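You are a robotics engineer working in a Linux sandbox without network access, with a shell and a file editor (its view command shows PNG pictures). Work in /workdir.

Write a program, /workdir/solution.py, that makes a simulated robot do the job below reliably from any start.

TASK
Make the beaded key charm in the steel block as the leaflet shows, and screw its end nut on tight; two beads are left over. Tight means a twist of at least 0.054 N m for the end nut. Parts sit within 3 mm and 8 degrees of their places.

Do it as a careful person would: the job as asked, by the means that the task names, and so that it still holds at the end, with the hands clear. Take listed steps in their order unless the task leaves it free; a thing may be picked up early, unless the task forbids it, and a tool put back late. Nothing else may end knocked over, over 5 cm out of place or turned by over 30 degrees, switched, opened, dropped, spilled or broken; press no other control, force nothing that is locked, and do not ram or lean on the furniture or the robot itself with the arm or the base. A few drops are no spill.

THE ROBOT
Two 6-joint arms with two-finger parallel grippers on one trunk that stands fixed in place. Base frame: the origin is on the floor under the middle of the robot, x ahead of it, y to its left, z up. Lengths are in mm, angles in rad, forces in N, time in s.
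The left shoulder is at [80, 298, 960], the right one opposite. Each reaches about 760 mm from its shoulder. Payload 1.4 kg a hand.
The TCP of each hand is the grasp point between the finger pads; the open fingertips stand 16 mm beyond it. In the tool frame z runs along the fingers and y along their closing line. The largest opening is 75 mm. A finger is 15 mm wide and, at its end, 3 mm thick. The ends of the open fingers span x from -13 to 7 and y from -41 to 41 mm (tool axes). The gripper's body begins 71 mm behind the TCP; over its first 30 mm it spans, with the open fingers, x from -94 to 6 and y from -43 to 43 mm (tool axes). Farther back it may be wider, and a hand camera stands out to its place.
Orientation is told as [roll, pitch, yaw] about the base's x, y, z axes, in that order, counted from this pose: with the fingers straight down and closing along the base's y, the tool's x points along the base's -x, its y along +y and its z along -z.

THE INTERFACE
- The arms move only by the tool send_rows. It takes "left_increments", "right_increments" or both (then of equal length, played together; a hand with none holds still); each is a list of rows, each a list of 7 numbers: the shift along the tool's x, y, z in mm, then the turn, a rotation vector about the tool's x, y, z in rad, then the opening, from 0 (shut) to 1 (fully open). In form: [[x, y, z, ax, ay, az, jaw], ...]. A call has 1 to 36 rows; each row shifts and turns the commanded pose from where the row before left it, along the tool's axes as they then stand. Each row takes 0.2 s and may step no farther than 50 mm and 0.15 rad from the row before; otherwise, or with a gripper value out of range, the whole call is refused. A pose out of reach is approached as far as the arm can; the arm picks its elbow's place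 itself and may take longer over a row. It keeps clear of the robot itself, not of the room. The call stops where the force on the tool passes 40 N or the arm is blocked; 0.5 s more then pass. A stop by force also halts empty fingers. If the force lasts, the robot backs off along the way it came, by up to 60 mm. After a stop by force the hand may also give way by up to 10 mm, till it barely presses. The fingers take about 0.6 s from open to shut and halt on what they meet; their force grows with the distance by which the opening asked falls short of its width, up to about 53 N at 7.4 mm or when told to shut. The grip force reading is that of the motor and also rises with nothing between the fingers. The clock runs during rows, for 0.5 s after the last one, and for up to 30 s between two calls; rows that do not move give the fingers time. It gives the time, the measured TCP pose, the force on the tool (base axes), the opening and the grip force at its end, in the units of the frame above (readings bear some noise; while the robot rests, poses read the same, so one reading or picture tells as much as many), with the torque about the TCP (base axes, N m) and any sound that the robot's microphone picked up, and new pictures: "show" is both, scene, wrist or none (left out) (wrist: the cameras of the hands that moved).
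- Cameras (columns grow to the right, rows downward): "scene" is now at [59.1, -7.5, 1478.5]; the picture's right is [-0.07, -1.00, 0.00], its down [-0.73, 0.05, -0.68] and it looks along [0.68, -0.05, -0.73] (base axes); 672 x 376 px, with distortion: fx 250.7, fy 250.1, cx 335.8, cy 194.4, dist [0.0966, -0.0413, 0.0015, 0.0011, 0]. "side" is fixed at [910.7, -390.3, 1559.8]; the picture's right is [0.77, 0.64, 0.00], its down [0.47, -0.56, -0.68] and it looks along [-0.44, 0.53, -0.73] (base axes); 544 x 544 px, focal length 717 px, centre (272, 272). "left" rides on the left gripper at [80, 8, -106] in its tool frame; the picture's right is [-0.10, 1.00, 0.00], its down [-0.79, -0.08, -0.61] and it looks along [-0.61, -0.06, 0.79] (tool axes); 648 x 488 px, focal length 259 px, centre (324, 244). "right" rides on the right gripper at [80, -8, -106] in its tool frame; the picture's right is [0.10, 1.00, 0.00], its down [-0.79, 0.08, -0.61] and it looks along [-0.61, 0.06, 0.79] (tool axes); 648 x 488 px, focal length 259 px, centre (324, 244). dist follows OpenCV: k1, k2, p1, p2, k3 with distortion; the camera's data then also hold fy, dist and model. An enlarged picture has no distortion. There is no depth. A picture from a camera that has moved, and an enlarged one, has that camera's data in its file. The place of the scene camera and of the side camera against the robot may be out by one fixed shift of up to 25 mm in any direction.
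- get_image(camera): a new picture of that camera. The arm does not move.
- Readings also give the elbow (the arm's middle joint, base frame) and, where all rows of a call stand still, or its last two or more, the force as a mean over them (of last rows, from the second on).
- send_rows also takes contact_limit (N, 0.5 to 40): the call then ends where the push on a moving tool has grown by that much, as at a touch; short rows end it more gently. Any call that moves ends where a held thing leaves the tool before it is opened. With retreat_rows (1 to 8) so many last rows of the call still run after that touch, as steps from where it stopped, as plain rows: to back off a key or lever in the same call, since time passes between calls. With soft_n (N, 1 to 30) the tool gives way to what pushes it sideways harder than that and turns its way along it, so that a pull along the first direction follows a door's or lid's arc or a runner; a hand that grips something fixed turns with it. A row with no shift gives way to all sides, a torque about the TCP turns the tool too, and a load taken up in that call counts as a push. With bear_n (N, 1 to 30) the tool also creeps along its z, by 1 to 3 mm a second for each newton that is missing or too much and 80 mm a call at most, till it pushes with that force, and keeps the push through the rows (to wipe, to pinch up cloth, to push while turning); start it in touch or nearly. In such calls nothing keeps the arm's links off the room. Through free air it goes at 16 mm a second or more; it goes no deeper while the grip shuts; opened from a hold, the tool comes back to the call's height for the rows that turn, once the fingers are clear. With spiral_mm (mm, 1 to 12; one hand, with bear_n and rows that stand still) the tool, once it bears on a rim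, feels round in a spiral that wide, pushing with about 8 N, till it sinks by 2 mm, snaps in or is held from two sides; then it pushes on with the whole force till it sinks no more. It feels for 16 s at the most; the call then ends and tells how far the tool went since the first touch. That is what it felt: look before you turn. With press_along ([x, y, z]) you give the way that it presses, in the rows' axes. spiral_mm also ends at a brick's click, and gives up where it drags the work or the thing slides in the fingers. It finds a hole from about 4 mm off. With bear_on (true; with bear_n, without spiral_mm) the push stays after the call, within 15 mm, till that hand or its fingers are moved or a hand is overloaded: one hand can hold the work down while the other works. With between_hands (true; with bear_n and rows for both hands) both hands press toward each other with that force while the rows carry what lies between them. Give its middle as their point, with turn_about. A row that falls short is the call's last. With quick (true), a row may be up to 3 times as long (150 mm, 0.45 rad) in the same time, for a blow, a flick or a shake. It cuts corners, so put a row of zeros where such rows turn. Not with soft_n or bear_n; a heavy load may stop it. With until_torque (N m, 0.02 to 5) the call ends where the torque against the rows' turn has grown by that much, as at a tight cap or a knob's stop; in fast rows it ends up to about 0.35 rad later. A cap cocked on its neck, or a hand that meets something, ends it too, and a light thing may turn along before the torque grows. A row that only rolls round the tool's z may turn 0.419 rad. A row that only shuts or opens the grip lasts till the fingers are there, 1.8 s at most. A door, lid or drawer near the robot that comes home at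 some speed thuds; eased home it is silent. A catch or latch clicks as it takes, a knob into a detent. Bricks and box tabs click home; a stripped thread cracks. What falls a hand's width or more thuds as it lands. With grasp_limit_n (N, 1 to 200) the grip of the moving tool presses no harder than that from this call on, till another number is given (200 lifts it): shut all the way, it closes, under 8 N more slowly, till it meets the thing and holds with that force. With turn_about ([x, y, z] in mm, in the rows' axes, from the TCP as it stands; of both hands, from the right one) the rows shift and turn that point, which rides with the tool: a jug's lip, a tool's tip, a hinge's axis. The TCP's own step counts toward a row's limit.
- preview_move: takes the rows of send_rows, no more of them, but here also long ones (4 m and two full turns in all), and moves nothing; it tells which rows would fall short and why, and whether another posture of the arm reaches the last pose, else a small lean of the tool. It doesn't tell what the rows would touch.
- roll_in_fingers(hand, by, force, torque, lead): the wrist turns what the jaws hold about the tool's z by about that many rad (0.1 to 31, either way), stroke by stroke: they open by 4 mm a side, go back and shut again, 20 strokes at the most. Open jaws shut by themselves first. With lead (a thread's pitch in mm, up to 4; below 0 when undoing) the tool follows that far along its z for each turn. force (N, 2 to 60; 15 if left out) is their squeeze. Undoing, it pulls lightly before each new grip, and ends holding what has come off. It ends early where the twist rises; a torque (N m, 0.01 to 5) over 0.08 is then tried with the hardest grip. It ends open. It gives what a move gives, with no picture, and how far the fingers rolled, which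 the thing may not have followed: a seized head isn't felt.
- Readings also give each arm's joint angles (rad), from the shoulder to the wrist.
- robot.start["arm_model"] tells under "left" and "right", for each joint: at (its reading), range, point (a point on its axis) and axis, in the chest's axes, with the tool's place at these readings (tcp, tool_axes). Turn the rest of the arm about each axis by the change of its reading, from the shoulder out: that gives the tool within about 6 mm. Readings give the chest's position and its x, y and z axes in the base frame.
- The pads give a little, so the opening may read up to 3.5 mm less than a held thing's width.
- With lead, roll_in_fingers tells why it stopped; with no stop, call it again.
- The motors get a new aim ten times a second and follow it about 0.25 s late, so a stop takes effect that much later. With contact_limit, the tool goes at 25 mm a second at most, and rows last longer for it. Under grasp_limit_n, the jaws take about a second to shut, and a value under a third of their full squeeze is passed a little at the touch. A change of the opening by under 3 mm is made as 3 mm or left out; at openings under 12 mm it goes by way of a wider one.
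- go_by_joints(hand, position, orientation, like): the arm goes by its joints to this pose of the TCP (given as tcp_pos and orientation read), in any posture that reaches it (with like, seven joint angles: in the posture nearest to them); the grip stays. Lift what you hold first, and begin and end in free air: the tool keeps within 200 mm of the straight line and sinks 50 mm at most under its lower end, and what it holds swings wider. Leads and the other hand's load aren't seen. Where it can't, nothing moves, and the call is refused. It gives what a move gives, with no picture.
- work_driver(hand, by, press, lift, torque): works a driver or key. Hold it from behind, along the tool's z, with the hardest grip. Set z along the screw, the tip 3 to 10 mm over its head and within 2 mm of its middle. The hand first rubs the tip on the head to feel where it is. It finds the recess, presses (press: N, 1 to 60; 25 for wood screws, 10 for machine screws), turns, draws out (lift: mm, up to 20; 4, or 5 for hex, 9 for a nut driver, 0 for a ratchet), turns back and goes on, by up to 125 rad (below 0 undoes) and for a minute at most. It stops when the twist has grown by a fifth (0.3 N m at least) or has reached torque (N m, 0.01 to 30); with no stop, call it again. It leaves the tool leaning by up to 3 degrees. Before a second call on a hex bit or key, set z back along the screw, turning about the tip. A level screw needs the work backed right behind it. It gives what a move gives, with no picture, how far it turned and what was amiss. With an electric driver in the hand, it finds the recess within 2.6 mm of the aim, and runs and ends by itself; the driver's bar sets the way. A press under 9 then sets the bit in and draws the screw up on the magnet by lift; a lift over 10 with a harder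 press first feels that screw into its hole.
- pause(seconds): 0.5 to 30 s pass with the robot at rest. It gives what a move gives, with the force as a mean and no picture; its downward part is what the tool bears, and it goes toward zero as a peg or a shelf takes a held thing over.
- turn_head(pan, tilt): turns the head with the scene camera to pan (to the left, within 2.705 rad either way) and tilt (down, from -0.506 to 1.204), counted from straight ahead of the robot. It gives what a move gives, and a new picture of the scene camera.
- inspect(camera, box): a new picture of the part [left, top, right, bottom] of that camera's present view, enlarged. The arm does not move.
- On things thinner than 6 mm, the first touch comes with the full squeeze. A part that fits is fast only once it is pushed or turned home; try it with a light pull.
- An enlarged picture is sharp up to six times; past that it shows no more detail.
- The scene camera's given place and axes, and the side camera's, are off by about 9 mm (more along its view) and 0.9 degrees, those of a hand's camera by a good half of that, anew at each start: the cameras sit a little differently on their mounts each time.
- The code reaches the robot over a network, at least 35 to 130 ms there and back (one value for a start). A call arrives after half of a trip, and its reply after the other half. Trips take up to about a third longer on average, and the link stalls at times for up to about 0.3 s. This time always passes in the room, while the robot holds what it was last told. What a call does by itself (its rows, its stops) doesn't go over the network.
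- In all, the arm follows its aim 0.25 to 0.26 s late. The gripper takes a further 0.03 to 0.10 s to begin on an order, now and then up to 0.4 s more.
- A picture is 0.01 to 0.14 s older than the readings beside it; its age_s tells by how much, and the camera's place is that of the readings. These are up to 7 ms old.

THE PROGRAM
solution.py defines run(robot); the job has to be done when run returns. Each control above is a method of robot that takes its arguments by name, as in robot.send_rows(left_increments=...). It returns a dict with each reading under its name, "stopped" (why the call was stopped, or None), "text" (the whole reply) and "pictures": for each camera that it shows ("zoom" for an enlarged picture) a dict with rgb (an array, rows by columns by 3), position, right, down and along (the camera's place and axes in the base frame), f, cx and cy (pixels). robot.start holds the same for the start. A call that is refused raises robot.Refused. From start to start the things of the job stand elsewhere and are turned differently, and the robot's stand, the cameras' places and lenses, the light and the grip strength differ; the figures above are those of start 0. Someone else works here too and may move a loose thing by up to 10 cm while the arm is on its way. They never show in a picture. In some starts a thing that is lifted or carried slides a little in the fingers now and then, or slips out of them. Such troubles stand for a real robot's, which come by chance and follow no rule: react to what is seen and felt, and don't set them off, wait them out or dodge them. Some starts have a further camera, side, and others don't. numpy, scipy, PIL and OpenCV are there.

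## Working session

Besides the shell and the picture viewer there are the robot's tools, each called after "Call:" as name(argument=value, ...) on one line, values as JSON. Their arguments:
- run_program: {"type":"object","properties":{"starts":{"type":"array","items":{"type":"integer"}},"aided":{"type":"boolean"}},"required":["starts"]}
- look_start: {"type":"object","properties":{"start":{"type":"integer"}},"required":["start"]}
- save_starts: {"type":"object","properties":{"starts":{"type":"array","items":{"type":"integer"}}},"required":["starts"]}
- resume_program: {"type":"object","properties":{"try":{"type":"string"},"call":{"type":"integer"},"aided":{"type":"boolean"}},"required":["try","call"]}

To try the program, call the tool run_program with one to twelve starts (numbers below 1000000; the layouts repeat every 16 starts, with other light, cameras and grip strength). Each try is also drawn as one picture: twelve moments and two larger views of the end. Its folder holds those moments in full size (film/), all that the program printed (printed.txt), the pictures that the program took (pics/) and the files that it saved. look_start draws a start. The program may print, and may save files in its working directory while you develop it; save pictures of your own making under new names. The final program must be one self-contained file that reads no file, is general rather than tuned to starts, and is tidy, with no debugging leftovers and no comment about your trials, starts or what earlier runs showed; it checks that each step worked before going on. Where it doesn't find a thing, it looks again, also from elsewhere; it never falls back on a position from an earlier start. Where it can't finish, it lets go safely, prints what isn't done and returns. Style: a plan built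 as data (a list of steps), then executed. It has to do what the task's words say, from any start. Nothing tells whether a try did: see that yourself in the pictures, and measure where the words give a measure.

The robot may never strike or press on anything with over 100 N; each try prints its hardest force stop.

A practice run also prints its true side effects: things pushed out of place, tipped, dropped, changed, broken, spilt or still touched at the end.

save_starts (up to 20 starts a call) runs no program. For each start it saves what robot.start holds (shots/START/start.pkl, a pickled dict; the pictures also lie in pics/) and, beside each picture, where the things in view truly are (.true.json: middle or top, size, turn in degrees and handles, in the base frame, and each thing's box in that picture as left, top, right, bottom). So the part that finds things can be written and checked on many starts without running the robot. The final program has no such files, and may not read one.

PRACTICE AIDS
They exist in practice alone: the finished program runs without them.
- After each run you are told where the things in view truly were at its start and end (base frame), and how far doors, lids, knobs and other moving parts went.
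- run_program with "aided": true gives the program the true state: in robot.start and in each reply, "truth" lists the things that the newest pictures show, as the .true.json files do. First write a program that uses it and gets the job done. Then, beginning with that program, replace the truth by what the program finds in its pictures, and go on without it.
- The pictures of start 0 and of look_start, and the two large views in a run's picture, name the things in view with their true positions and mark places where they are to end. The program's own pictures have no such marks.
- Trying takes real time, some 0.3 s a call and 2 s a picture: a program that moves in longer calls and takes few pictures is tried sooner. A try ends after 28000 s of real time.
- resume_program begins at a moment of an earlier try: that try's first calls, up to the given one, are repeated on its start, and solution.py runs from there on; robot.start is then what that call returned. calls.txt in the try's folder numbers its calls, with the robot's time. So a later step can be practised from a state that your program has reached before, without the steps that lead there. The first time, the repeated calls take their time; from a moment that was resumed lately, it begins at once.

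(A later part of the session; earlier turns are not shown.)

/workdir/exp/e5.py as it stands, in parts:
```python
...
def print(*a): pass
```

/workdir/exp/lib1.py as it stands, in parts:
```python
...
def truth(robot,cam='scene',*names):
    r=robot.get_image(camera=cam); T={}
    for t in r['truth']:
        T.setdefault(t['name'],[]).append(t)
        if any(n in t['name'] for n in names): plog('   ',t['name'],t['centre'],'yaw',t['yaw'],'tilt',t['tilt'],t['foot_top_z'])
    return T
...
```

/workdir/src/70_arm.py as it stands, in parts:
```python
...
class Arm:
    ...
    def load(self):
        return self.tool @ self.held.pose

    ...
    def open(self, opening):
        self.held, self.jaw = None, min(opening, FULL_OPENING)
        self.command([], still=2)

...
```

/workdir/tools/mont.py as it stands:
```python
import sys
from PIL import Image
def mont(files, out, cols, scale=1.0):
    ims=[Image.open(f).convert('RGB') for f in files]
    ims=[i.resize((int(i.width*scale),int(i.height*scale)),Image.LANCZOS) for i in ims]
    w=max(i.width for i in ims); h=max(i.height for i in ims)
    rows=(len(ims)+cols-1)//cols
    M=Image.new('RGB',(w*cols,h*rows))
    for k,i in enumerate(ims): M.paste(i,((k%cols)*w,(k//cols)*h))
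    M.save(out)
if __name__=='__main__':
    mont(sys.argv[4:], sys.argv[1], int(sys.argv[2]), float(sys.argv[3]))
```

```bash
cd /workdir; cat src/60_room.py src/70_arm.py; cat dev/lab.py dev/collect1.py /tmp/t13.py
```

```text
# ---------------------------------------------------------------------------------- what is where

# Across a finger, from its tip back: z, least x, greatest x, thickness (tool axes).
FINGER = np.array([(16, -5.5, 6, 2), (10, -11, 6.5, 3), (3, -17, 7, 4), (-5, -24, 7.5, 5), (-15, -34, 8, 6.5),
                   (-28, -49, 9.5, 12), (-42, -72, 11, 18), (-56, -95, 12, 26), (-70, -95, 12, 30)], float)
# The rest of the hand as balls: x, y, z, radius.
HAND = np.array([(x, y, -88, 20) for x in (-80, -55, -30, -5) for y in (-40, 0, 40)]
                + [(-44, 0, z, 34) for z in (-120, -150, -180)] + [(x, 0, -122, 16) for x in (5, 30, 55)]
                + [(86, y, -117, 19) for y in (-8, 8)], float)
LINK_RADIUS = 42.0


def finger_points(rows, opening, side, step):
    return np.array([(x, side * (opening / 2 + y), z) for z, low, high, thickness in rows
                     for x in np.linspace(low, high, int((high - low) / step(z)) + 2) for y in (0, thickness)])


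def finger_solids(opening):
    return [finger_points(rows, opening, side, lambda z: 100) for side in (1, -1) for rows in (FINGER[:5], FINGER[4:])]


@lru_cache
def hand_balls(opening):
    fingers = np.concatenate([finger_points(FINGER, opening, side, lambda z: 7 + (16 - z) / 4) for side in (1, -1)])
    return np.concatenate([np.c_[fingers, np.clip(-fingers[:, 2] / 15, 0, 4)], HAND])


def gaps(points, prisms):
    """How far points are from prisms that stand on the floor: x, y, heading, half length and width, rounding, top."""
    x, y, angle, length, width, rounding, top = np.asarray(prisms, np.float32).T
    points = points.astype(np.float32)[..., None, :]
    dx, dy = points[..., 0] - x, points[..., 1] - y
    a, b = np.abs(dx * np.cos(angle) + dy * np.sin(angle)) - length, np.abs(dy * np.cos(angle) - dx * np.sin(angle)) - width
    beside = np.hypot(np.maximum(a, 0), np.maximum(b, 0)) + np.minimum(np.maximum(a, b), 0) - rounding
    above = points[..., 2] - top
    return (np.hypot(np.maximum(beside, 0), np.maximum(above, 0)) + np.minimum(np.maximum(beside, above), 0)).min(-1)


def box(pose, length, width, height):
    return [*pose.p[:2], heading(pose.R[:, 0]), length / 2, width / 2, 0, TABLE + height]


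def post(place, radius, top):
    return [*place[:2], 0, 0, 0, radius, top]


@dataclass(eq=False)
class Part:
    """A part on the table, or in a hand (then its pose is in the tool's axes)."""
    kind: Kind
    pose: Pose

    def prisms(self):
        if self.kind is BAR:
            return [post(p, 9 if z < 10 else 4, p[2] + 4) for z in range(-12, 114, 10) for p in [self.pose.at(z * UP)]]
        points = self.pose.place(self.kind.points)
        return [post(self.pose.p, norm((points - self.pose.p)[:, :2]).max(), points[:, 2].max())]

    def balls(self):
        if self.kind is BAR:
            return np.array([(*self.pose.at(z * UP), 9 if z < 10 else 3) for z in range(-8, 114, 12)])
        return np.array([(*self.pose.p, norm(self.kind.points).max())])


@dataclass
class Room:
    """The things as they were last seen. stack lists what is in the block, from the bar up."""
    landmarks: list = field(default_factory=list)
    leaflet: Pose = None
    stand: np.ndarray = None
    parts: list = field(default_factory=list)
    strays: list = field(default_factory=list)
    stack: list = field(default_factory=list)

    @property
    def block(self):
        return self.landmarks[0][1]

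    @property
    def seat(self):
        """The bar's pose when it is in the slot."""
        return self.block.moved(BLOCK_SIZE[2] * UP)

    @property
    def filled(self):
        """How high the beads reach over the seat."""
        return COLLAR + sum(kind.height for kind in self.stack[1:])

    def ground(self):
        return [[0, 0, 0, 3000, 3000, 0, TABLE]] + [box(pose, *BOARD_SIZE) for _, pose in self.landmarks[1:]]

    def level(self, points):
        """The height of the table or board under points."""
        on_board = gaps(points * [1, 1, 0], self.ground()[1:]) < -1.5
        return TABLE + BOARD_SIZE[2] * on_board

    def resting(self, kind, pose):
        """The pose lowered or raised until the part just lies on the ground."""
        points = pose.place(kind.points)
        return pose.moved((self.level(points) - points[..., 2]).max(-1)[..., None] * UP)

    def obstacles(self, without=None):
        """All that stands on the ground, the robot's trunk, and fences to both sides."""
        prisms = [[0, 0, 0, 110, 170, 0, 2000]] + [[0, 1080 * s, 0, 2000, 500, 0, 2000] for s in (1, -1)]
        if self.landmarks:
            prisms.append(box(self.block, *BLOCK_SIZE))
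        if self.leaflet is not None:
            prisms += [box(self.leaflet @ Pose([back + 90, 0, 0]), 180, 430, height)
                       for back, height in ((-3, 30), (5, 90), (22, 160), (42, 290))]
        if self.stand is not None:
            board = min((pose for _, pose in self.landmarks[1:]), key=lambda pose: norm(pose.p - self.stand))
            prisms.append(box(Pose(self.stand, board.R), 32, 16, 18))
        if self.stack:
            prisms += [post(self.seat.p, 2.5, self.seat.p[2] + ROD)]
            heights = self.seat.p[2] + COLLAR + np.cumsum([0] + [kind.height for kind in self.stack[1:]])
            prisms += [post(self.seat.p, max(kind.width / 2, 8), top) for kind, top in zip(self.stack, heights)]
        prisms += [post(place, 12, TABLE + 26) for place in self.strays]
        return prisms + [prism for part in self.parts if part is not without for prism in part.prisms()]

    def backdrop(self):
        """The solids that a search of the table has to leave out."""
        solids = [self.block.place(BLOCK.solids[0])]
        if self.leaflet is not None:
            solids.append(self.leaflet.place(np.array([(0, 210, 0), (0, -210, 0), (90, 210, 290), (90, -210, 290)], float)))
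        if self.stack:
            solids += [self.seat.place(lathe([(14, 0), (14, self.filled)])), self.seat.place(rod(0))]
        return solids


# ---------------------------------------------------------------------------------- moving an arm

MOST_ROWS = 36
ROW_SHIFT, ROW_TURN = 38.0, 0.13


class Slipped(Trouble):
    """The part has left the fingers."""


def read_pose(reply, side):
    roll, pitch, yaw = reply[side + '_orientation']
    return Pose(reply[side + '_tcp_pos'], about(2, yaw) @ about(1, pitch) @ about(0, roll) @ DOWNWARD)


def zoom_box(view, points, least):
    """The box of a camera's picture, of the same shape as the whole, that takes in these points."""
    size = np.array(view.free.shape[::-1], float)
    uv = view.project(points)
    share = np.clip(((uv.max(0) - uv.min(0)) / size).max(), least / size[0], 1)
    corner = np.clip((uv.max(0) + uv.min(0) - share * size) / 2, 0, (1 - share) * size)
    return [int(v) for v in np.r_[corner, corner + share * size]]


def around(point, radius):
    return point + radius * np.r_[EYE, -EYE]


class Arm:
    """One arm with its hand and camera. Poses are true ones, unless they are called read or sent."""

    def __init__(self, robot, side, room):
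        self.robot, self.side, self.room = robot, side, room
        self.other = self.held = None
        picture = robot.start['pictures'][side]
        self.lens = picture
        self.calibration = Calibration(side, read_pose(robot.start, side).inverse() @ camera_pose(picture))
        self.grey = None
        self.jaw = robot.start[side + '_opening']
        self.note(robot.start)
        self.anchor()

    def note(self, reply):
        self.read = read_pose(reply, self.side)
        self.q = joints_for(self.side, self.read)
        self.opening, self.squeeze = reply[self.side + '_opening'], reply[self.side + '_finger_force']
        self.moment = np.array(reply[self.side + '_moment'])

    def anchor(self):
        """Takes the arm to be commanded to where it is. bias is what is added to a command to make it come true."""
        self.sent, self.bias, self.target = self.read, Pose(np.zeros(3)), self.tool

    @property
    def tool(self):
        return self.calibration.tool(self.q)

    @property
    def load(self):
        return self.tool @ self.held.pose

    def command(self, path, pace=1.0, still=1, **options):
        """Runs through a list of joint angles."""
        rows = []
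        for q in path:
            exact = tool_at(self.side, q)
            start, end = self.sent, Pose(exact.p + self.bias.p, self.bias.R @ exact.R)
            count = int(max(norm(end.p - start.p) / ROW_SHIFT, norm(turn_of(start.R.T @ end.R)) / ROW_TURN) / pace) + 1
            for k in range(1, count + 1):
                pose = start.toward(end, k / count)
                step, self.sent = self.sent.inverse() @ pose, pose
                rows.append([*step.p, *turn_of(step.R)])
            self.target = self.calibration.tool(q)
        rows = [[*map(float, row), float(np.clip(self.jaw / FULL_OPENING, 0, 1))] for row in rows + [[0] * 6] * still]
        for first in range(0, len(rows), MOST_ROWS):
            reply = self.robot.send_rows(**{self.side + '_increments': rows[first:first + MOST_ROWS]}, **options)
            self.note(reply)
            if reply['stopped']:
                self.anchor()
            if self.held and (self.squeeze < 2.5 or self.opening < self.held.kind.thinnest - 4.5):
                self.anchor()
                name, self.held = self.held.kind.name, None
                raise Slipped(f'the {name} has slipped from the fingers')
            if reply['stopped']:
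                if 'until_torque' in options:
                    return reply
                raise Trouble(f'the {self.side} arm was stopped: {reply["stopped"]}')
        return reply

    def move(self, *poses, **options):
        """Moves straight from pose to pose."""
        path = [self.calibration.joints(pose) for pose in poses]
        if any(joint_room(q) < -0.02 for q in path):
            raise Trouble(f'the {self.side} arm cannot reach there')
        return self.command(path, **options)

    def steer(self, goal, gain, way=np.zeros(3)):
        """Corrects the coming commands by a share of what the tool is off the goal, except along the way."""
        off = goal.p - self.tool.p
        self.bias = Pose(self.bias.p + gain * (off - way * dot(off, way)),
                         turn(0.7 * gain * turn_of(goal.R @ self.tool.R.T)) @ self.bias.R)

    def settle(self, goal, within, way=np.zeros(3), tries=3):
        for _ in range(tries):
            off = goal.p - self.tool.p
            if norm(off - way * dot(off, way)) < within and norm(turn_of(goal.R @ self.tool.R.T)) < 0.015 * within:
                break
            self.steer(goal, 0.6, way)
            self.move(goal.moved(way * dot(self.target.p - goal.p, way)), still=0)

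    def creep(self, goal, way, step, guided=0.0, press=7.0):
        """Goes along the way to the goal in short steps, steered by the readings but for the last guided mm.

        Gives the distance that is left, if something holds the tool back by press mm.
        """
        least_lag = np.inf
        for _ in range(40):
            left, lag = dot(goal.p - self.tool.p, way), dot(self.target.p - self.tool.p, way)
            least_lag = min(least_lag, max(lag, 5.0))
            if left < 0.6 or lag > least_lag + press:
                break
            if left > guided:
                self.steer(goal, 0.5, way)
            self.move(goal.moved(way * (lag - left + min(step, left))), still=0)
        return left

    def open(self, opening):
        self.held, self.jaw = None, min(opening, FULL_OPENING)
        self.command([], still=2)

    def close(self, force):
        self.jaw = 0.0
        self.command([], still=2, grasp_limit_n=force)

    # ------------------------------------------------------------------ keeping clear

    def balls(self, q, opening, held=None):
        """The forearm, the hand and what it holds as balls, at these joint angles: centres and radii."""
        local = hand_balls(round(opening))
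        local = local if held is None else np.concatenate([local, held.balls()])
        (_, elbow, wrist, flange), _ = arm_chain(self.side, q + self.calibration.offsets)
        links = np.stack([elbow + share * (wrist - elbow) for share in (0, 0.25, 0.5, 0.75, 1)] + [flange], -2)
        return (np.concatenate([self.calibration.tool(q).place(local[:, :3]), links], -2),
                np.r_[local[:, 3], np.full(6, LINK_RADIUS)])

    def clearance(self, q, prisms, opening, held=None):
        centres, radii = self.balls(q, opening, held)
        return (gaps(centres, prisms) - radii).min(-1)

    def distance_to_other(self, q, opening, held=None):
        centres, radii = self.balls(q, opening, held)
        theirs, their_radii = self.other.balls(self.other.q, self.other.opening, self.other.held)
        apart = cdist(centres.reshape(-1, 3), theirs) - their_radii
        return (apart.min(1).reshape(centres.shape[:-1]) - radii).min(-1)

    def leg(self, start, end):
        """Joint angles from start to end, about a row apart."""
        a, b = tool_at(self.side, start), tool_at(self.side, end)
        size = max(np.abs(end - start).max() / 0.11, norm(b.p - a.p) / 30, norm(turn_of(a.R.T @ b.R)) / 0.11)
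        return start + np.linspace(0, 1, int(size) + 2)[1:, None] * (end - start)

    def route(self, end):
        """A path of joint angles to end that keeps clear of everything: straight, or by way of raised poses."""
        prisms, opening = self.room.ground() + self.room.obstacles(), max(self.opening, self.jaw)

        def room_at(q):
            return np.minimum(self.clearance(q, prisms, opening, self.held), self.distance_to_other(q, opening, self.held) - 12)

        def detours(q):
            tool = self.calibration.tool(q)
            up, back = grid((35, 70, 120, 180), (0, 60, 130))
            outward = unit((tool.p - arm_base(self.side)) * [1, 1, 0])
            raised = self.calibration.joints(tool.moved(up[:, None] * UP - back[:, None] * outward))
            return [q] + list(raised[joint_room(raised) > 0.03])

        ends = [(tool_at(self.side, q).p, room_at(q)) for q in (self.q, end)]

        @lru_cache(None)
        def clear(start, stop):
            path = self.leg(np.array(start), np.array(stop))
            path = np.concatenate([path, (path + np.r_[[start], path[:-1]]) / 2])
            tips = tool_at(self.side, path).p
            needed = np.minimum(16, np.min([room - 1.5 + 0.15 * np.maximum(norm(tips - p) - 35, 0) for p, room in ends], 0))
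            return bool((room_at(path) >= needed).all())

        ready = self.calibration.joints(Pose([290, 300 * SIDES[self.side], 1010], hand(0.0, 0.4)))
        routes = [[self.q, a, *via, b, end] for a in detours(self.q) for b in detours(end) for via in ([], [ready])]
        for stops in sorted(routes, key=lambda stops: np.abs(np.diff(stops, axis=0)).max(1).sum()):
            legs = [(a, b) for a, b in zip(stops, stops[1:]) if a is not b]
            if all(clear(tuple(a), tuple(b)) for a, b in legs):
                return np.concatenate([self.leg(a, b) for a, b in legs])
        return None

    def travel(self, goal, jaw=None, **options):
        """Takes the tool to a pose through free air; the other arm makes way if it has to."""
        end = self.calibration.joints(goal)
        if joint_room(end) < 0:
            raise Trouble(f'the {self.side} arm cannot reach there')
        self.jaw = self.jaw if jaw is None else jaw
        path = self.route(end)
        if path is None and not self.other.held and not self.other.parked:
            self.other.park()
            path = self.route(end)
        if path is None:
            raise Trouble(f'the {self.side} arm finds no free way')
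        reply = self.command(path, **options)
        self.steer(goal, 0.3)
        return reply

    @property
    def parking(self):
        return Pose([235, 440 * SIDES[self.side], 1000], DOWNWARD)

    @property
    def parked(self):
        return norm(self.tool.p - self.parking.p) < 40

    def park(self):
        if not self.parked:
            path = self.route(self.calibration.joints(self.parking))
            if path is None:
                raise Trouble(f'the {self.side} arm finds no free way back')
            self.command(path)

    # ------------------------------------------------------------------ looking

    def view(self, picture):
        view = View.of(picture, self.calibration.camera(self.q))
        return view.cover([self.tool.place(solid) for solid in finger_solids(self.opening)], 0.5).cover(
            [self.other.tool.place(solid) for solid in finger_solids(self.other.opening)], 1.5)

    def photo(self, points):
        """An enlarged picture of these points."""
        whole = View.of(self.lens, self.calibration.camera(self.q))
        return self.view(self.robot.inspect(camera=self.side, box=zoom_box(whole, points, 108))['pictures']['zoom'])
# offline workbench: loads all src parts
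import glob,pickle,json,sys,time,os
for _f in sorted(glob.glob('/workdir/src/*.py')): exec(compile(open(_f).read(),_f,'exec'),globals())
np.set_printoptions(precision=2,suppress=True,linewidth=170)
from PIL import Image
def loadpic(path):
    d=json.load(open(path.replace('.png','.json'))); d['rgb']=np.array(Image.open(path).convert('RGB')); return d
def draw(view,items,zoom=1,label=''):
    im=cv2.resize(np.clip(view.rgb*(0.6+0.4*view.free[...,None]),0,255).astype(np.uint8),None,fx=zoom,fy=zoom,interpolation=cv2.INTER_CUBIC)
    for it in items:
        shape,pose=it[:2]; col=it[2] if len(it)>2 else (0,255,0)
        e,uv,n=shape.edges(view,pose)
        for p,s in zip((uv+.5)*zoom-.5,e.sided): cv2.circle(im,tuple(np.round(p*16).astype(int).tolist()),8,(255,0,255) if s else col,-1,cv2.LINE_AA,4)
    for k,l in enumerate(label.split('\n')): cv2.putText(im,l,(2,11+12*k),0,.38,(255,255,0),1,cv2.LINE_AA)
    return im
def sheet(ims,cols,out='/workdir/view/a.png'):
    h=max(i.shape[0] for i in ims);w=max(i.shape[1] for i in ims); M=np.zeros((h*((len(ims)+cols-1)//cols),w*cols,3),np.uint8)
    for k,i in enumerate(ims): M[k//cols*h:k//cols*h+i.shape[0],k%cols*w:k%cols*w+i.shape[1]]=i
    Image.fromarray(M).save(out)
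def pose_of(r,h):
    o=r[h+'_orientation']; return Pose(r[h+'_tcp_pos'],about(2,o[2])@about(1,o[1])@about(0,o[0])@DOWNWARD)
def hand_view(p,cal,q):
    v=View.of(p,cal.camera(q)); v.free[205:,120:550]=0; return v
def calibrate(D,verbose=False):
    t0=time.time(); hp=D['head']; given=camera_pose(hp[0]); v=View.of(hp[0],given)
    L=find_landmarks(v,np.array([500,20,740.])); S=[Sighting(None,None,given,[l[2] for l in L])]
    lm,head,_,_=adjust(S,[l[:2] for l in L],{})
    for p in hp[1:]: S.append(Sighting(None,None,given,fit_landmarks(View.of(p,given.nudged(head)),lm,Pose(np.zeros(3)),(5,3,2))[0]))
    lm,head,_,_=adjust(S,lm,{}); arms={}
    if verbose: print('head only',lm[0][1].p,head[:3],np.degrees(head[3:]))
    for h in SIDES:
        R=[(r,p) for hh,r,p in D['cal'] if hh==h]; arms[h]=Calibration(h,find_eye([p for r,p in R],pose_of(R[0][0],h).inverse()@camera_pose(R[0][1])))
    Q=[(h,joints_for(h,pose_of(r,h)),p) for h,r,p in D['cal']]
    R=[register(hand_view(p,arms[h],q),lm) for h,q,p in Q]
    lm,head,arms,g=adjust(S+[Sighting(h,q,None,m[0]) for (h,q,p),m in zip(Q,R)],lm,arms)
    if verbose: print(' reg',np.array([m[1].sum()/80 for m in R]),'\n ba ',g[len(S):],'%.1f'%(time.time()-t0))
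    R=[fit_landmarks(hand_view(p,arms[h],q),lm,Pose(np.zeros(3)),(4,2.5,1.5)) for h,q,p in Q]
    SS=S+[Sighting(h,q,None,m[0]) for (h,q,p),m in zip(Q,R)]
    lm,head,arms,g=adjust(SS,lm,arms)
    if verbose: print(' ba2',g[len(S):],g[:len(S)],'%.1f'%(time.time()-t0))
    return lm,head,arms,SS
def head_sets():
    """(start, pictures, truth) of every head survey on disk"""
    T0=pickle.load(open('/workdir/dev/truth.pkl','rb')); out=[]
    for f in sorted(glob.glob('/workdir/runs/02[01]_*/data.pkl')):
        D=pickle.load(open(f,'rb')); k=int(f.split('start')[1].split('/')[0]); out.append((k,D['head'],list({(t['name'],tuple(t['centre'])):t for t in D['truth']+T0[k%16]}.values())))
    for f in sorted(glob.glob('/workdir/runs/007_*/log.pkl')):
        k=int(f.split('start')[1].split('/')[0]); L=pickle.load(open(f,'rb'))
        out.append((k,[p for e in L for n,p in e.get('pics',[]) if n=='zoom' and p['rgb'].shape[1]==672],T0[k]))
    return out
import pickle
def pose_of(r,h):
    o=r[h+'_orientation']; return Pose(r[h+'_tcp_pos'],about(2,o[2])@about(1,o[1])@about(0,o[0])@DOWNWARD)
def stations(h,B,board,home):
    s=SIDES[h]; A=np.array([[-.1*s,1,0],[-.79,-.08*s,-.61],[-.61,-.06*s,.79]]).T
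    x,y,z,yaw,lean,roll=grid(np.arange(240,481,40),np.arange(-40,321,60)*s,(945,1010),rad(np.arange(-120,121,20)),rad((0,15,30,45,60)),rad((-15,0,15)))
    tool=Pose(np.stack([x,y,z],-1),hand(yaw,lean,roll)); q=joints_for(h,tool); cam=tool@Pose([80,8*s,-106],A); ok=joint_room(q)>.15
    for P,m in ((B,45),(board,35)):
        X=cam.inverse().at(P); u,v=(X[:,:2]/X[:,2:]*259+[324,244]).T
        ok&=(X[:,2]>0)&(np.abs(u-324)<260)&(v>m)&(v<205-m)&(norm(X)<430)&(unit(P-cam.p)[:,2]<-.5)
    q=q[ok]; w=np.array([1.5,1.5,1.5,1,1,.6]); out=[q[np.argmax(norm((q-q.mean(0))*w))]]
    while len(out)<6: out.append(q[np.argmax(norm((q[:,None]-np.array(out))*w).min(1))])
    tour=[home]
    while out: tour.append(out.pop(int(np.argmin(np.abs(np.array(out)-tour[-1]).max(1)))))
    return tour[1:]
def run(robot):
    aim={h:Pose(pose_of(robot.start,h).p,DOWNWARD) for h in SIDES}; D={'head':[],'cal':[]}
    def rows(h,q1):
        q0=joints_for(h,aim[h]); n=int(max(np.abs(q1-q0).max()/.11,norm(tool_at(h,q1).p-aim[h].p)/38,norm(turn_of(aim[h].R.T@tool_at(h,q1).R))/.125))+1; out=[]
        for i in range(1,n+1):
            t=tool_at(h,q0+(q1-q0)*i/n); d=aim[h].inverse()@t; k=int(max(norm(d.p)/49,norm(turn_of(d.R))/.148))+1; a=aim[h]
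            for j in range(1,k+1):
                b=a.toward(t,j/k); d=aim[h].inverse()@b; out.append([*map(float,d.p),*map(float,turn_of(d.R)),1.0]); aim[h]=b
        return out+[[0,0,0,0,0,0,1.0]]
    def go(h,q,**kw):
        rs=rows(h,q)
        for i in range(0,len(rs),36): r=robot.send_rows(**{h+'_increments':rs[i:i+36]},**(kw if i+36>=len(rs) else {}))
        return r
    home={h:joints_for(h,Pose([230,460*s,1000],DOWNWARD)) for h,s in SIDES.items()}
    for h in SIDES: go(h,home[h])
    r=robot.turn_head(pan=0,tilt=1.0); pic=r['pictures']['scene']; D['wide']=pic; D['truth']=[]
    def zoom(P,w):
        X=np.array([pic['right'],pic['down'],pic['along']])@(np.array(P)-pic['position']); x=X[:2]/X[2]; q=x@x; x=x*(1+pic['dist'][0]*q+pic['dist'][1]*q*q)
        w=int(w*pic['f']); h=round(w*378/672); u=np.clip(x[0]*pic['f']+pic['cx'],w/2,672-w/2); v=np.clip(x[1]*pic['f']+pic['cy'],h/2,376-h/2)
        z=robot.inspect(camera='scene',box=[int(u-w/2),int(v-h/2),int(u-w/2)+w,int(v-h/2)+h]); D['head'].append(z['pictures']['zoom']); D['truth']+=z.get('truth',[])
    zoom([570,20,740],1.25)
    Lm=find_landmarks(View.of(D['head'][0],camera_pose(pic)),np.array([500,20,740.])); B=Lm[0][1].p+[0,0,14]; bs=sorted([l[1].p for l in Lm[1:]],key=lambda p:p[1]); C={'bar board':bs[0],'bead board':bs[1]}
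    for x in (75,-100):
        for y in (270,0,-270): zoom(B+[x,y,0],.42)
    for h,s in SIDES.items():
        for q in stations(h,B,C['bead board' if s>0 else 'bar board'],home[h]):
            r=go(h,q,show='wrist'); D['truth']+=r.get('truth',[]); D['cal'].append((h,{k:v for k,v in r.items() if k!='pictures'},r['pictures'][h]))
        go(h,home[h])
    pickle.dump(D,open('data.pkl','wb'))
exec(open('/workdir/dev/lab.py').read())
KS=[BRASS,BRASS,BIRCH,TEAL,WHITE,RED,WALNUT,BLUE,YELLOW,NUT]; ims=[]
for k,P,T in head_sets()[:5]:
    t0=time.time(); given=camera_pose(P[0]); v=View.of(P[0],given); L=find_landmarks(v,np.array([500,20,740.])); lm,head,_,_=adjust([Sighting(None,None,given,[l[2] for l in L])],[l[:2] for l in L],{})
    leaf=find_leaflet(View.of(P[0],given.nudged(head)),lm[0][1]); B=np.array([t['centre'] for t in T if 'block' in t['name']][0]); off=(B-lm[0][1].p)*[1,1,0]; spots=[]
    for p in P[1:7]:
        v=View.of(p,given.nudged(head)).cover([leaf.place(np.array([(0,210,0),(0,-210,0),(80,210,266),(80,-210,266.)])),lm[0][1].place(BLOCK.solids[0])],2)
        grey=np.median(v.rgb[View(v.rgb,v.pose,v.f,v.centre,v.free.copy()).cover([q.place(prism(160,140,0,6)) for s,q in lm[1:]],0).free>.5],0)
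        spots+=round_spots(v,grey)
    spots=distinct(spots); t1=time.time(); bar=find_standing_bar(spots); t2=time.time()
    spots=[s for s in spots if norm(s.view.project(s.place)-s.view.project(bar.poses.p[0]))>14*s.view.scale(s.place)]
    F=identify(spots,KS,[]); print(k,len(spots),'bar',bar.poses.p[0]+off,bar.quality,bar.score,'%.1f %.1f %.1f'%(t1-t0,t2-t1,time.time()-t2))
    for kind,s in zip(KS,F):
        if s is None: print('MISSING',kind.name); continue
        t=min([t for t in T if t['name']==kind.name] or [dict(centre=[0,0,0],tilt=-1)],key=lambda t:norm(np.array(t['centre'])-s.poses.p[0]-off))
        ims.append(draw(s.views[0],[(kind.shape,s.poses[0])],130/s.views[0].free.shape[0],'%s %.2f\nd%.0f t%d/%d'%(kind.name.replace('round ','')[:6],s.quality[0],norm((t['centre']-s.poses.p[0]-off)[:2]),degrees_between(s.poses.z[0],UP),t['tilt'])))
sheet(ims,10)
```

View /workdir/start0/pics/000_side.png

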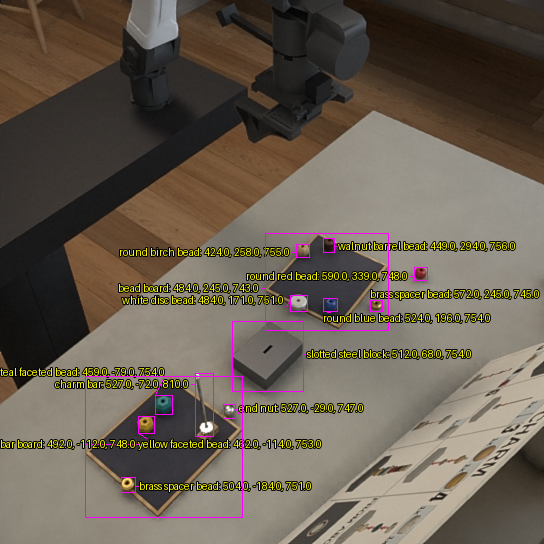

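```bash
cd /workdir; ls runs exp tools; cat exp/lib1.py | head -80; python -c "
import pickle
T=pickle.load(open('dev/truth.pkl','rb'))
for k in (0,2,3,12):
    print(k)
    for t in T[k]: print('  ',{a:b for a,b in t.items() if a in ('name','centre','yaw','tilt')})
"
```

```text
exp:
e1.py
e10.py
e11.py
e12.py
e13.py
e2.py
e3.py
e4.py
e5.py
e6.py
e7.py
e8.py
e9.py
lib0.py
lib1.py

runs:
002_start0
003_start0
004_start0
004_start16
004_start32
005_start0
005_start3
005_start6
006_start0
007_start0
007_start11
007_start13
007_start2
007_start4
007_start5
007_start6
007_start9
008_start0
009_start0
010_start0
011_start0
012_start0
013_start0
014_start0
015_start0
016_start0
017_start0
018_start0
019_start0
019_start1
019_start10
019_start11
019_start12
019_start14
019_start2
019_start3
019_start4
019_start5
019_start6
019_start7
020_start3
021_start11
021_start12
021_start5
021_start6

tools:
an1.py
an2.py
an3.py
an4.py
campose.py
grip_view.py
jl.py
last.sh
mktruth.py
mont.py
OFF={'left':(np.radians([-1.09,-.38,-.1,4.61,2.89,-4.26]),np.array([16,-3.3,-3.])),'right':(np.radians([-.39,.19,.05,3.64,.18,1.22]),np.array([12,.3,-2.3]))}
import builtins
def plog(*a):
    builtins.print(*a,file=open('log.txt','a'))
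class TA(Arm):
    def true(s):
        p,R=fk(s.h,ik(s.h,*s.pose())+OFF[s.h][0]); return p+OFF[s.h][1],R
    def toread(s,p,R):
        q=ik(s.h,np.array(p,float)-OFF[s.h][1],R)
        assert q is not None,('reach',p)
        return fk(s.h,q-OFF[s.h][0])
    def send(s,rows,tag='',**kw):
        for i in range(0,len(rows),36):
            s.last=s.r.send_rows(**{s.h+'_increments':rows[i:i+36]},**kw)
        p,R=s.true()
        LOG.append(dict(tag=tag,h=s.h,p=s.p.copy(),R=s.R.copy(),r={k:v for k,v in s.last.items() if k!='pictures'}))
        l=s.last
        plog(tag,s.h[0],'t%.1f'%l['time_s'],'true',p,'dp',s.pose()[0]-s.p,'F',l[s.h+'_force'],'M',l[s.h+'_moment'],'o',l[s.h+'_opening'],l[s.h+'_finger_force'],l['stopped'] or '')
        return s.last
    def far(s,p,R,tag='',**kw):
        jgo(s,*s.toread(p,R),tag,**kw); s.tp,s.tR=np.array(p,float),R
    def fix(s,n=2,tol=.5):
        for i in range(n):
            p,R=s.toread(s.tp,s.tR); p0,R0_=s.pose(); d=p-p0
            if np.linalg.norm(d)<tol: break
            s.go(s.p+d*.9,ex(rv(R@R0_.T)*.9)@s.R,'fix',still=1)
    def to(s,p,R=None,tag='',fix=2,**kw):
        R=s.tR if R is None else R
        p1,R1=s.toread(p,R); p0,R0_=s.toread(s.tp,s.tR); s.tp,s.tR=np.array(p,float),R
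        r=s.go(s.p+p1-p0,R1@R0_.T@s.R,tag,**kw); s.fix(fix); return r
    def grip(s,w,**kw): return s.go(s.p,jaw=w/75,still=2,tag='grip',**kw)
    def sync(s): s.tp,s.tR=s.true()
def truth(robot,cam='scene',*names):
    r=robot.get_image(camera=cam); T={}
    for t in r['truth']:
        T.setdefault(t['name'],[]).append(t)
        if any(n in t['name'] for n in names): plog('   ',t['name'],t['centre'],'yaw',t['yaw'],'tilt',t['tilt'],t['foot_top_z'])
    return T
def look(robot,arm,P,w=108):
    p,R=arm.true(); C=p+R@(np.array([80,8*SIDE[arm.h],-106.])+({'left':[8.08,-2.77,-6.19],'right':[3,-8,-5]}[arm.h]))
    pic=robot.start['pictures'].get(arm.h)
    s=SIDE[arm.h]; A=np.array([[-.1*s,1,0],[-.79,-.08*s,-.61],[-.61,-.06*s,.79]])
    X=A@R.T@(np.array(P)-C); u,v=X[:2]/X[2]*259+[324,244]; h=w*488/648
    u=np.clip(u,w/2,648-w/2);v=np.clip(v,h/2,488-h/2)
    r=robot.inspect(camera=arm.h,box=[int(u-w/2),int(v-h/2),int(u-w/2)+w,int(v-h/2)+int(h)]); return r
def arms(robot):
    robot.start=robot.pause(seconds=.5)
    L,R=TA(robot,'left'),TA(robot,'right'); L.sync(); R.sync(); return L,R
def nearest(T,name,P):
    return min([t for k in T if name in k for t in T[k]],key=lambda t:np.linalg.norm(np.array(t['centre'])-P))
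def creep(A,goal,step=4,tag='creep',tol=.8,n=14):
    """descend to goal with lateral feedback"""
    goal=np.array(goal,float); A.tp=goal
    for i in range(n):
        p,R=A.true(); d=goal-p
        if d[2]>-tol: break
        A.go(A.p+np.r_[d[:2]*.6,max(d[2],-step)],ex(rv(A.tR@R.T)*.4)@A.R,tag,n=2)
def path(A,poses,tag,jaw=None,**kw):
    rows=[]
    for p,R in poses:
        p1,R1=A.toread(p,R); p0,R0_=A.toread(A.tp,A.tR); A.tp,A.tR=np.array(p,float),R
        rows+=A.rows(A.p+p1-p0,R1@R0_.T@A.R,jaw=jaw,speed=45,turn=.14)
    return A.send(rows,tag,**kw)
def swing(A,c,deg,dz=0,step=5,tag='swing',**kw):
    n=int(np.ceil(abs(deg)/step)); p,R=A.tp,A.tR
    return path(A,[(c+rz(np.radians(deg*i/n))@(p-c)+[0,0,dz*i/n],rz(np.radians(deg*i/n))@R) for i in range(1,n+1)],tag,**kw)
def nb(robot,cam='left'):
    T=truth(robot,cam); n=T['end nut'][0]; b=T['charm bar'][0]; k=T.get('slotted steel block',[{}])[0]
    plog('     nut',n['centre'],n['yaw'],n['tilt'],n['foot_top_z'],'bar',b['centre'],b['yaw'],b['tilt'],b['foot_top_z'],k.get('yaw'))
def settle(A,n=2):
    for i in range(n):
        p,R=A.true(); d=A.tp-p
        if np.abs(d).max()<1: break
        A.go(A.p+d*.6,ex(rv(A.tR@R.T)*.5)@A.R,'settle',n=1)
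0
   {'name': 'charm bar', 'centre': [527.0, -72.0, 810.0], 'yaw': -90.0, 'tilt': 3}
   {'name': 'brass spacer bead', 'centre': [572.0, 245.0, 745.0], 'yaw': -70.0, 'tilt': 0}
   {'name': 'round birch bead', 'centre': [424.0, 258.0, 755.0], 'yaw': -161.0, 'tilt': 0}
   {'name': 'teal faceted bead', 'centre': [459.0, -79.0, 754.0], 'yaw': 12.0, 'tilt': 0}
   {'name': 'white disc bead', 'centre': [484.0, 171.0, 751.0], 'yaw': 65.0, 'tilt': 0}
   {'name': 'round red bead', 'centre': [590.0, 339.0, 748.0], 'yaw': 45.0, 'tilt': 0}
   {'name': 'walnut barrel bead', 'centre': [449.0, 294.0, 756.0], 'yaw': -85.0, 'tilt': 0}
   {'name': 'brass spacer bead', 'centre': [504.0, -184.0, 751.0], 'yaw': -23.0, 'tilt': 0}
   {'name': 'end nut', 'centre': [527.0, -29.0, 747.0], 'yaw': 108.0, 'tilt': 0}
   {'name': 'bead board', 'centre': [484.0, 245.0, 743.0], 'yaw': -85.0, 'tilt': 0}
   {'name': 'round blue bead', 'centre': [524.0, 196.0, 754.0], 'yaw': -85.0, 'tilt': 0}
   {'name': 'slotted steel block', 'centre': [512.0, 68.0, 754.0], 'yaw': -90.0, 'tilt': 0}
   {'name': 'yellow faceted bead', 'centre': [462.0, -114.0, 753.0], 'yaw': -90.0, 'tilt': 0}
   {'name': 'bar board', 'centre': [492.0, -112.0, 748.0], 'yaw': -90.0, 'tilt': 0}
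2
   {'name': 'charm bar', 'centre': [574.0, -121.0, 810.0], 'yaw': -93.0, 'tilt': 3}
   {'name': 'brass spacer bead', 'centre': [564.0, 202.0, 751.0], 'yaw': 44.0, 'tilt': 0}
   {'name': 'round birch bead', 'centre': [468.0, 222.0, 755.0], 'yaw': -80.0, 'tilt': 0}
   {'name': 'teal faceted bead', 'centre': [460.0, -133.0, 750.0], 'yaw': 18.0, 'tilt': 49}
   {'name': 'white disc bead', 'centre': [507.0, 171.0, 751.0], 'yaw': -135.0, 'tilt': 0}
   {'name': 'round red bead', 'centre': [596.0, 263.0, 748.0], 'yaw': 94.0, 'tilt': 180}
   {'name': 'walnut barrel bead', 'centre': [472.0, 251.0, 756.0], 'yaw': -81.0, 'tilt': 0}
   {'name': 'brass spacer bead', 'centre': [489.0, -238.0, 748.0], 'yaw': -36.0, 'tilt': 51}
   {'name': 'end nut', 'centre': [547.0, -260.0, 747.0], 'yaw': -8.0, 'tilt': 180}
   {'name': 'bead board', 'centre': [509.0, 204.0, 743.0], 'yaw': -81.0, 'tilt': 0}
   {'name': 'round blue bead', 'centre': [552.0, 158.0, 754.0], 'yaw': -81.0, 'tilt': 0}
   {'name': 'slotted steel block', 'centre': [562.0, 18.0, 754.0], 'yaw': -90.0, 'tilt': 0}
   {'name': 'yellow faceted bead', 'centre': [507.0, -160.0, 753.0], 'yaw': -93.0, 'tilt': 0}
   {'name': 'bar board', 'centre': [537.0, -160.0, 748.0], 'yaw': -93.0, 'tilt': 0}
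3
   {'name': 'charm bar', 'centre': [477.0, -172.0, 810.0], 'yaw': -90.0, 'tilt': 3}
   {'name': 'brass spacer bead', 'centre': [467.0, 157.0, 751.0], 'yaw': -163.0, 'tilt': 0}
   {'name': 'round birch bead', 'centre': [362.0, 172.0, 749.0], 'yaw': 108.0, 'tilt': 0}
   {'name': 'teal faceted bead', 'centre': [361.0, -179.0, 748.0], 'yaw': 47.0, 'tilt': 0}
   {'name': 'white disc bead', 'centre': [400.0, 66.0, 749.0], 'yaw': -178.0, 'tilt': 23}
   {'name': 'round red bead', 'centre': [529.0, 234.0, 748.0], 'yaw': -146.0, 'tilt': 0}
   {'name': 'walnut barrel bead', 'centre': [393.0, 246.0, 748.0], 'yaw': -178.0, 'tilt': 90}
   {'name': 'brass spacer bead', 'centre': [378.0, -258.0, 751.0], 'yaw': 113.0, 'tilt': 0}
   {'name': 'end nut', 'centre': [472.0, -311.0, 747.0], 'yaw': -70.0, 'tilt': 180}
   {'name': 'yellow faceted bead', 'centre': [412.0, -214.0, 753.0], 'yaw': -90.0, 'tilt': 0}
   {'name': 'bar board', 'centre': [442.0, -212.0, 748.0], 'yaw': -90.0, 'tilt': 0}
   {'name': 'slotted steel block', 'centre': [462.0, -32.0, 754.0], 'yaw': -90.0, 'tilt': 0}
   {'name': 'round blue bead', 'centre': [478.0, 96.0, 754.0], 'yaw': -90.0, 'tilt': 0}
   {'name': 'bead board', 'centre': [442.0, 148.0, 743.0], 'yaw': -90.0, 'tilt': 0}
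   {'name': 'leaflet', 'centre': [664.0, -58.0, 873.0], 'yaw': -85.0, 'tilt': 0}
12
   {'name': 'charm bar', 'centre': [527.0, -72.0, 810.0], 'yaw': -90.0, 'tilt': 3}
   {'name': 'brass spacer bead', 'centre': [543.0, 230.0, 751.0], 'yaw': -128.0, 'tilt': 0}
   {'name': 'round birch bead', 'centre': [469.0, 240.0, 755.0], 'yaw': -81.0, 'tilt': 0}
   {'name': 'teal faceted bead', 'centre': [409.0, -96.0, 750.0], 'yaw': -84.0, 'tilt': 90}
   {'name': 'white disc bead', 'centre': [487.0, 167.0, 749.0], 'yaw': -48.0, 'tilt': 25}
   {'name': 'round red bead', 'centre': [585.0, 300.0, 748.0], 'yaw': 165.0, 'tilt': 0}
   {'name': 'walnut barrel bead', 'centre': [487.0, 336.0, 750.0], 'yaw': 161.0, 'tilt': 0}
   {'name': 'brass spacer bead', 'centre': [417.0, -173.0, 748.0], 'yaw': 93.0, 'tilt': 90}
   {'name': 'end nut', 'centre': [572.0, -196.0, 747.0], 'yaw': -70.0, 'tilt': 0}
   {'name': 'yellow faceted bead', 'centre': [462.0, -114.0, 753.0], 'yaw': -90.0, 'tilt': 0}
   {'name': 'bar board', 'centre': [492.0, -112.0, 748.0], 'yaw': -90.0, 'tilt': 0}
   {'name': 'bead board', 'centre': [492.0, 248.0, 743.0], 'yaw': -90.0, 'tilt': 0}
```

```bash
cd /workdir; cat runs/011_start0/pics/$(ls runs/011_start0/pics | grep zoom.json | head -1); echo; ls runs/011_start0/pics | head -20; head -5 runs/011_start0/calls.txt; cat exp/e12.py | head -50; cat tools/last.sh
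```

```text
{"position": [433.4, 321.9, 835.8], "right": [0.9652, 0.2481, 0.0829], "down": [-0.1276, 0.1697, 0.9772], "along": [0.2284, -0.9537, 0.1955], "f": 1553.6, "cx": 246.0, "cy": 769.0, "age_s": 0.019}
069_left.json
069_left.png
072_left.json
072_left.png
074_left.json
074_left.png
076_left.json
076_left.png
078_left.json
078_left.png
080_left.json
080_left.png
083_left.json
083_left.png
085_left.json
085_left.png
086_zoom.json
086_zoom.png
1 5.0 s send_rows
2 6.0 s send_rows
3 11.9 s send_rows
4 12.9 s send_rows
5 13.9 s send_rows
def settle(A,n=2):
    for i in range(n):
        p,R=A.true(); d=A.tp-p
        if np.abs(d).max()<1: break
        A.go(A.p+d*.6,ex(rv(A.tR@R.T)*.5)@A.R,'settle',n=1)
def run(robot):
    L,R=arms(robot); R.jaw=24/75; c=np.array([512,68,885.]); O=ori(-10,42); R.to(c-O@[0,0,10.5],O,fix=0); settle(R)
    for k in range(26):
        swing(R,c,100,step=8,tag='back'); settle(R); R.grip(0,grasp_limit_n=8)
        swing(R,c,-100,-.2,step=8); c[2]-=.2; nb(robot); R.grip(24)
    look(robot,L,c)
    pickle.dump(LOG,open('log.pkl','wb'))
d=$(ls -d runs/* | tail -1); echo $d; cat $d/log.txt | sed 's/M \[[^]]*\]//' | tr -s ' ' | cut -c1-140; python3 tools/mont.py view/a.png ${2:-4} ${3:-.7} $(ls $d/pics/*zoom.png | tail -${1:-4}); tail -1 $d/calls.txt
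```

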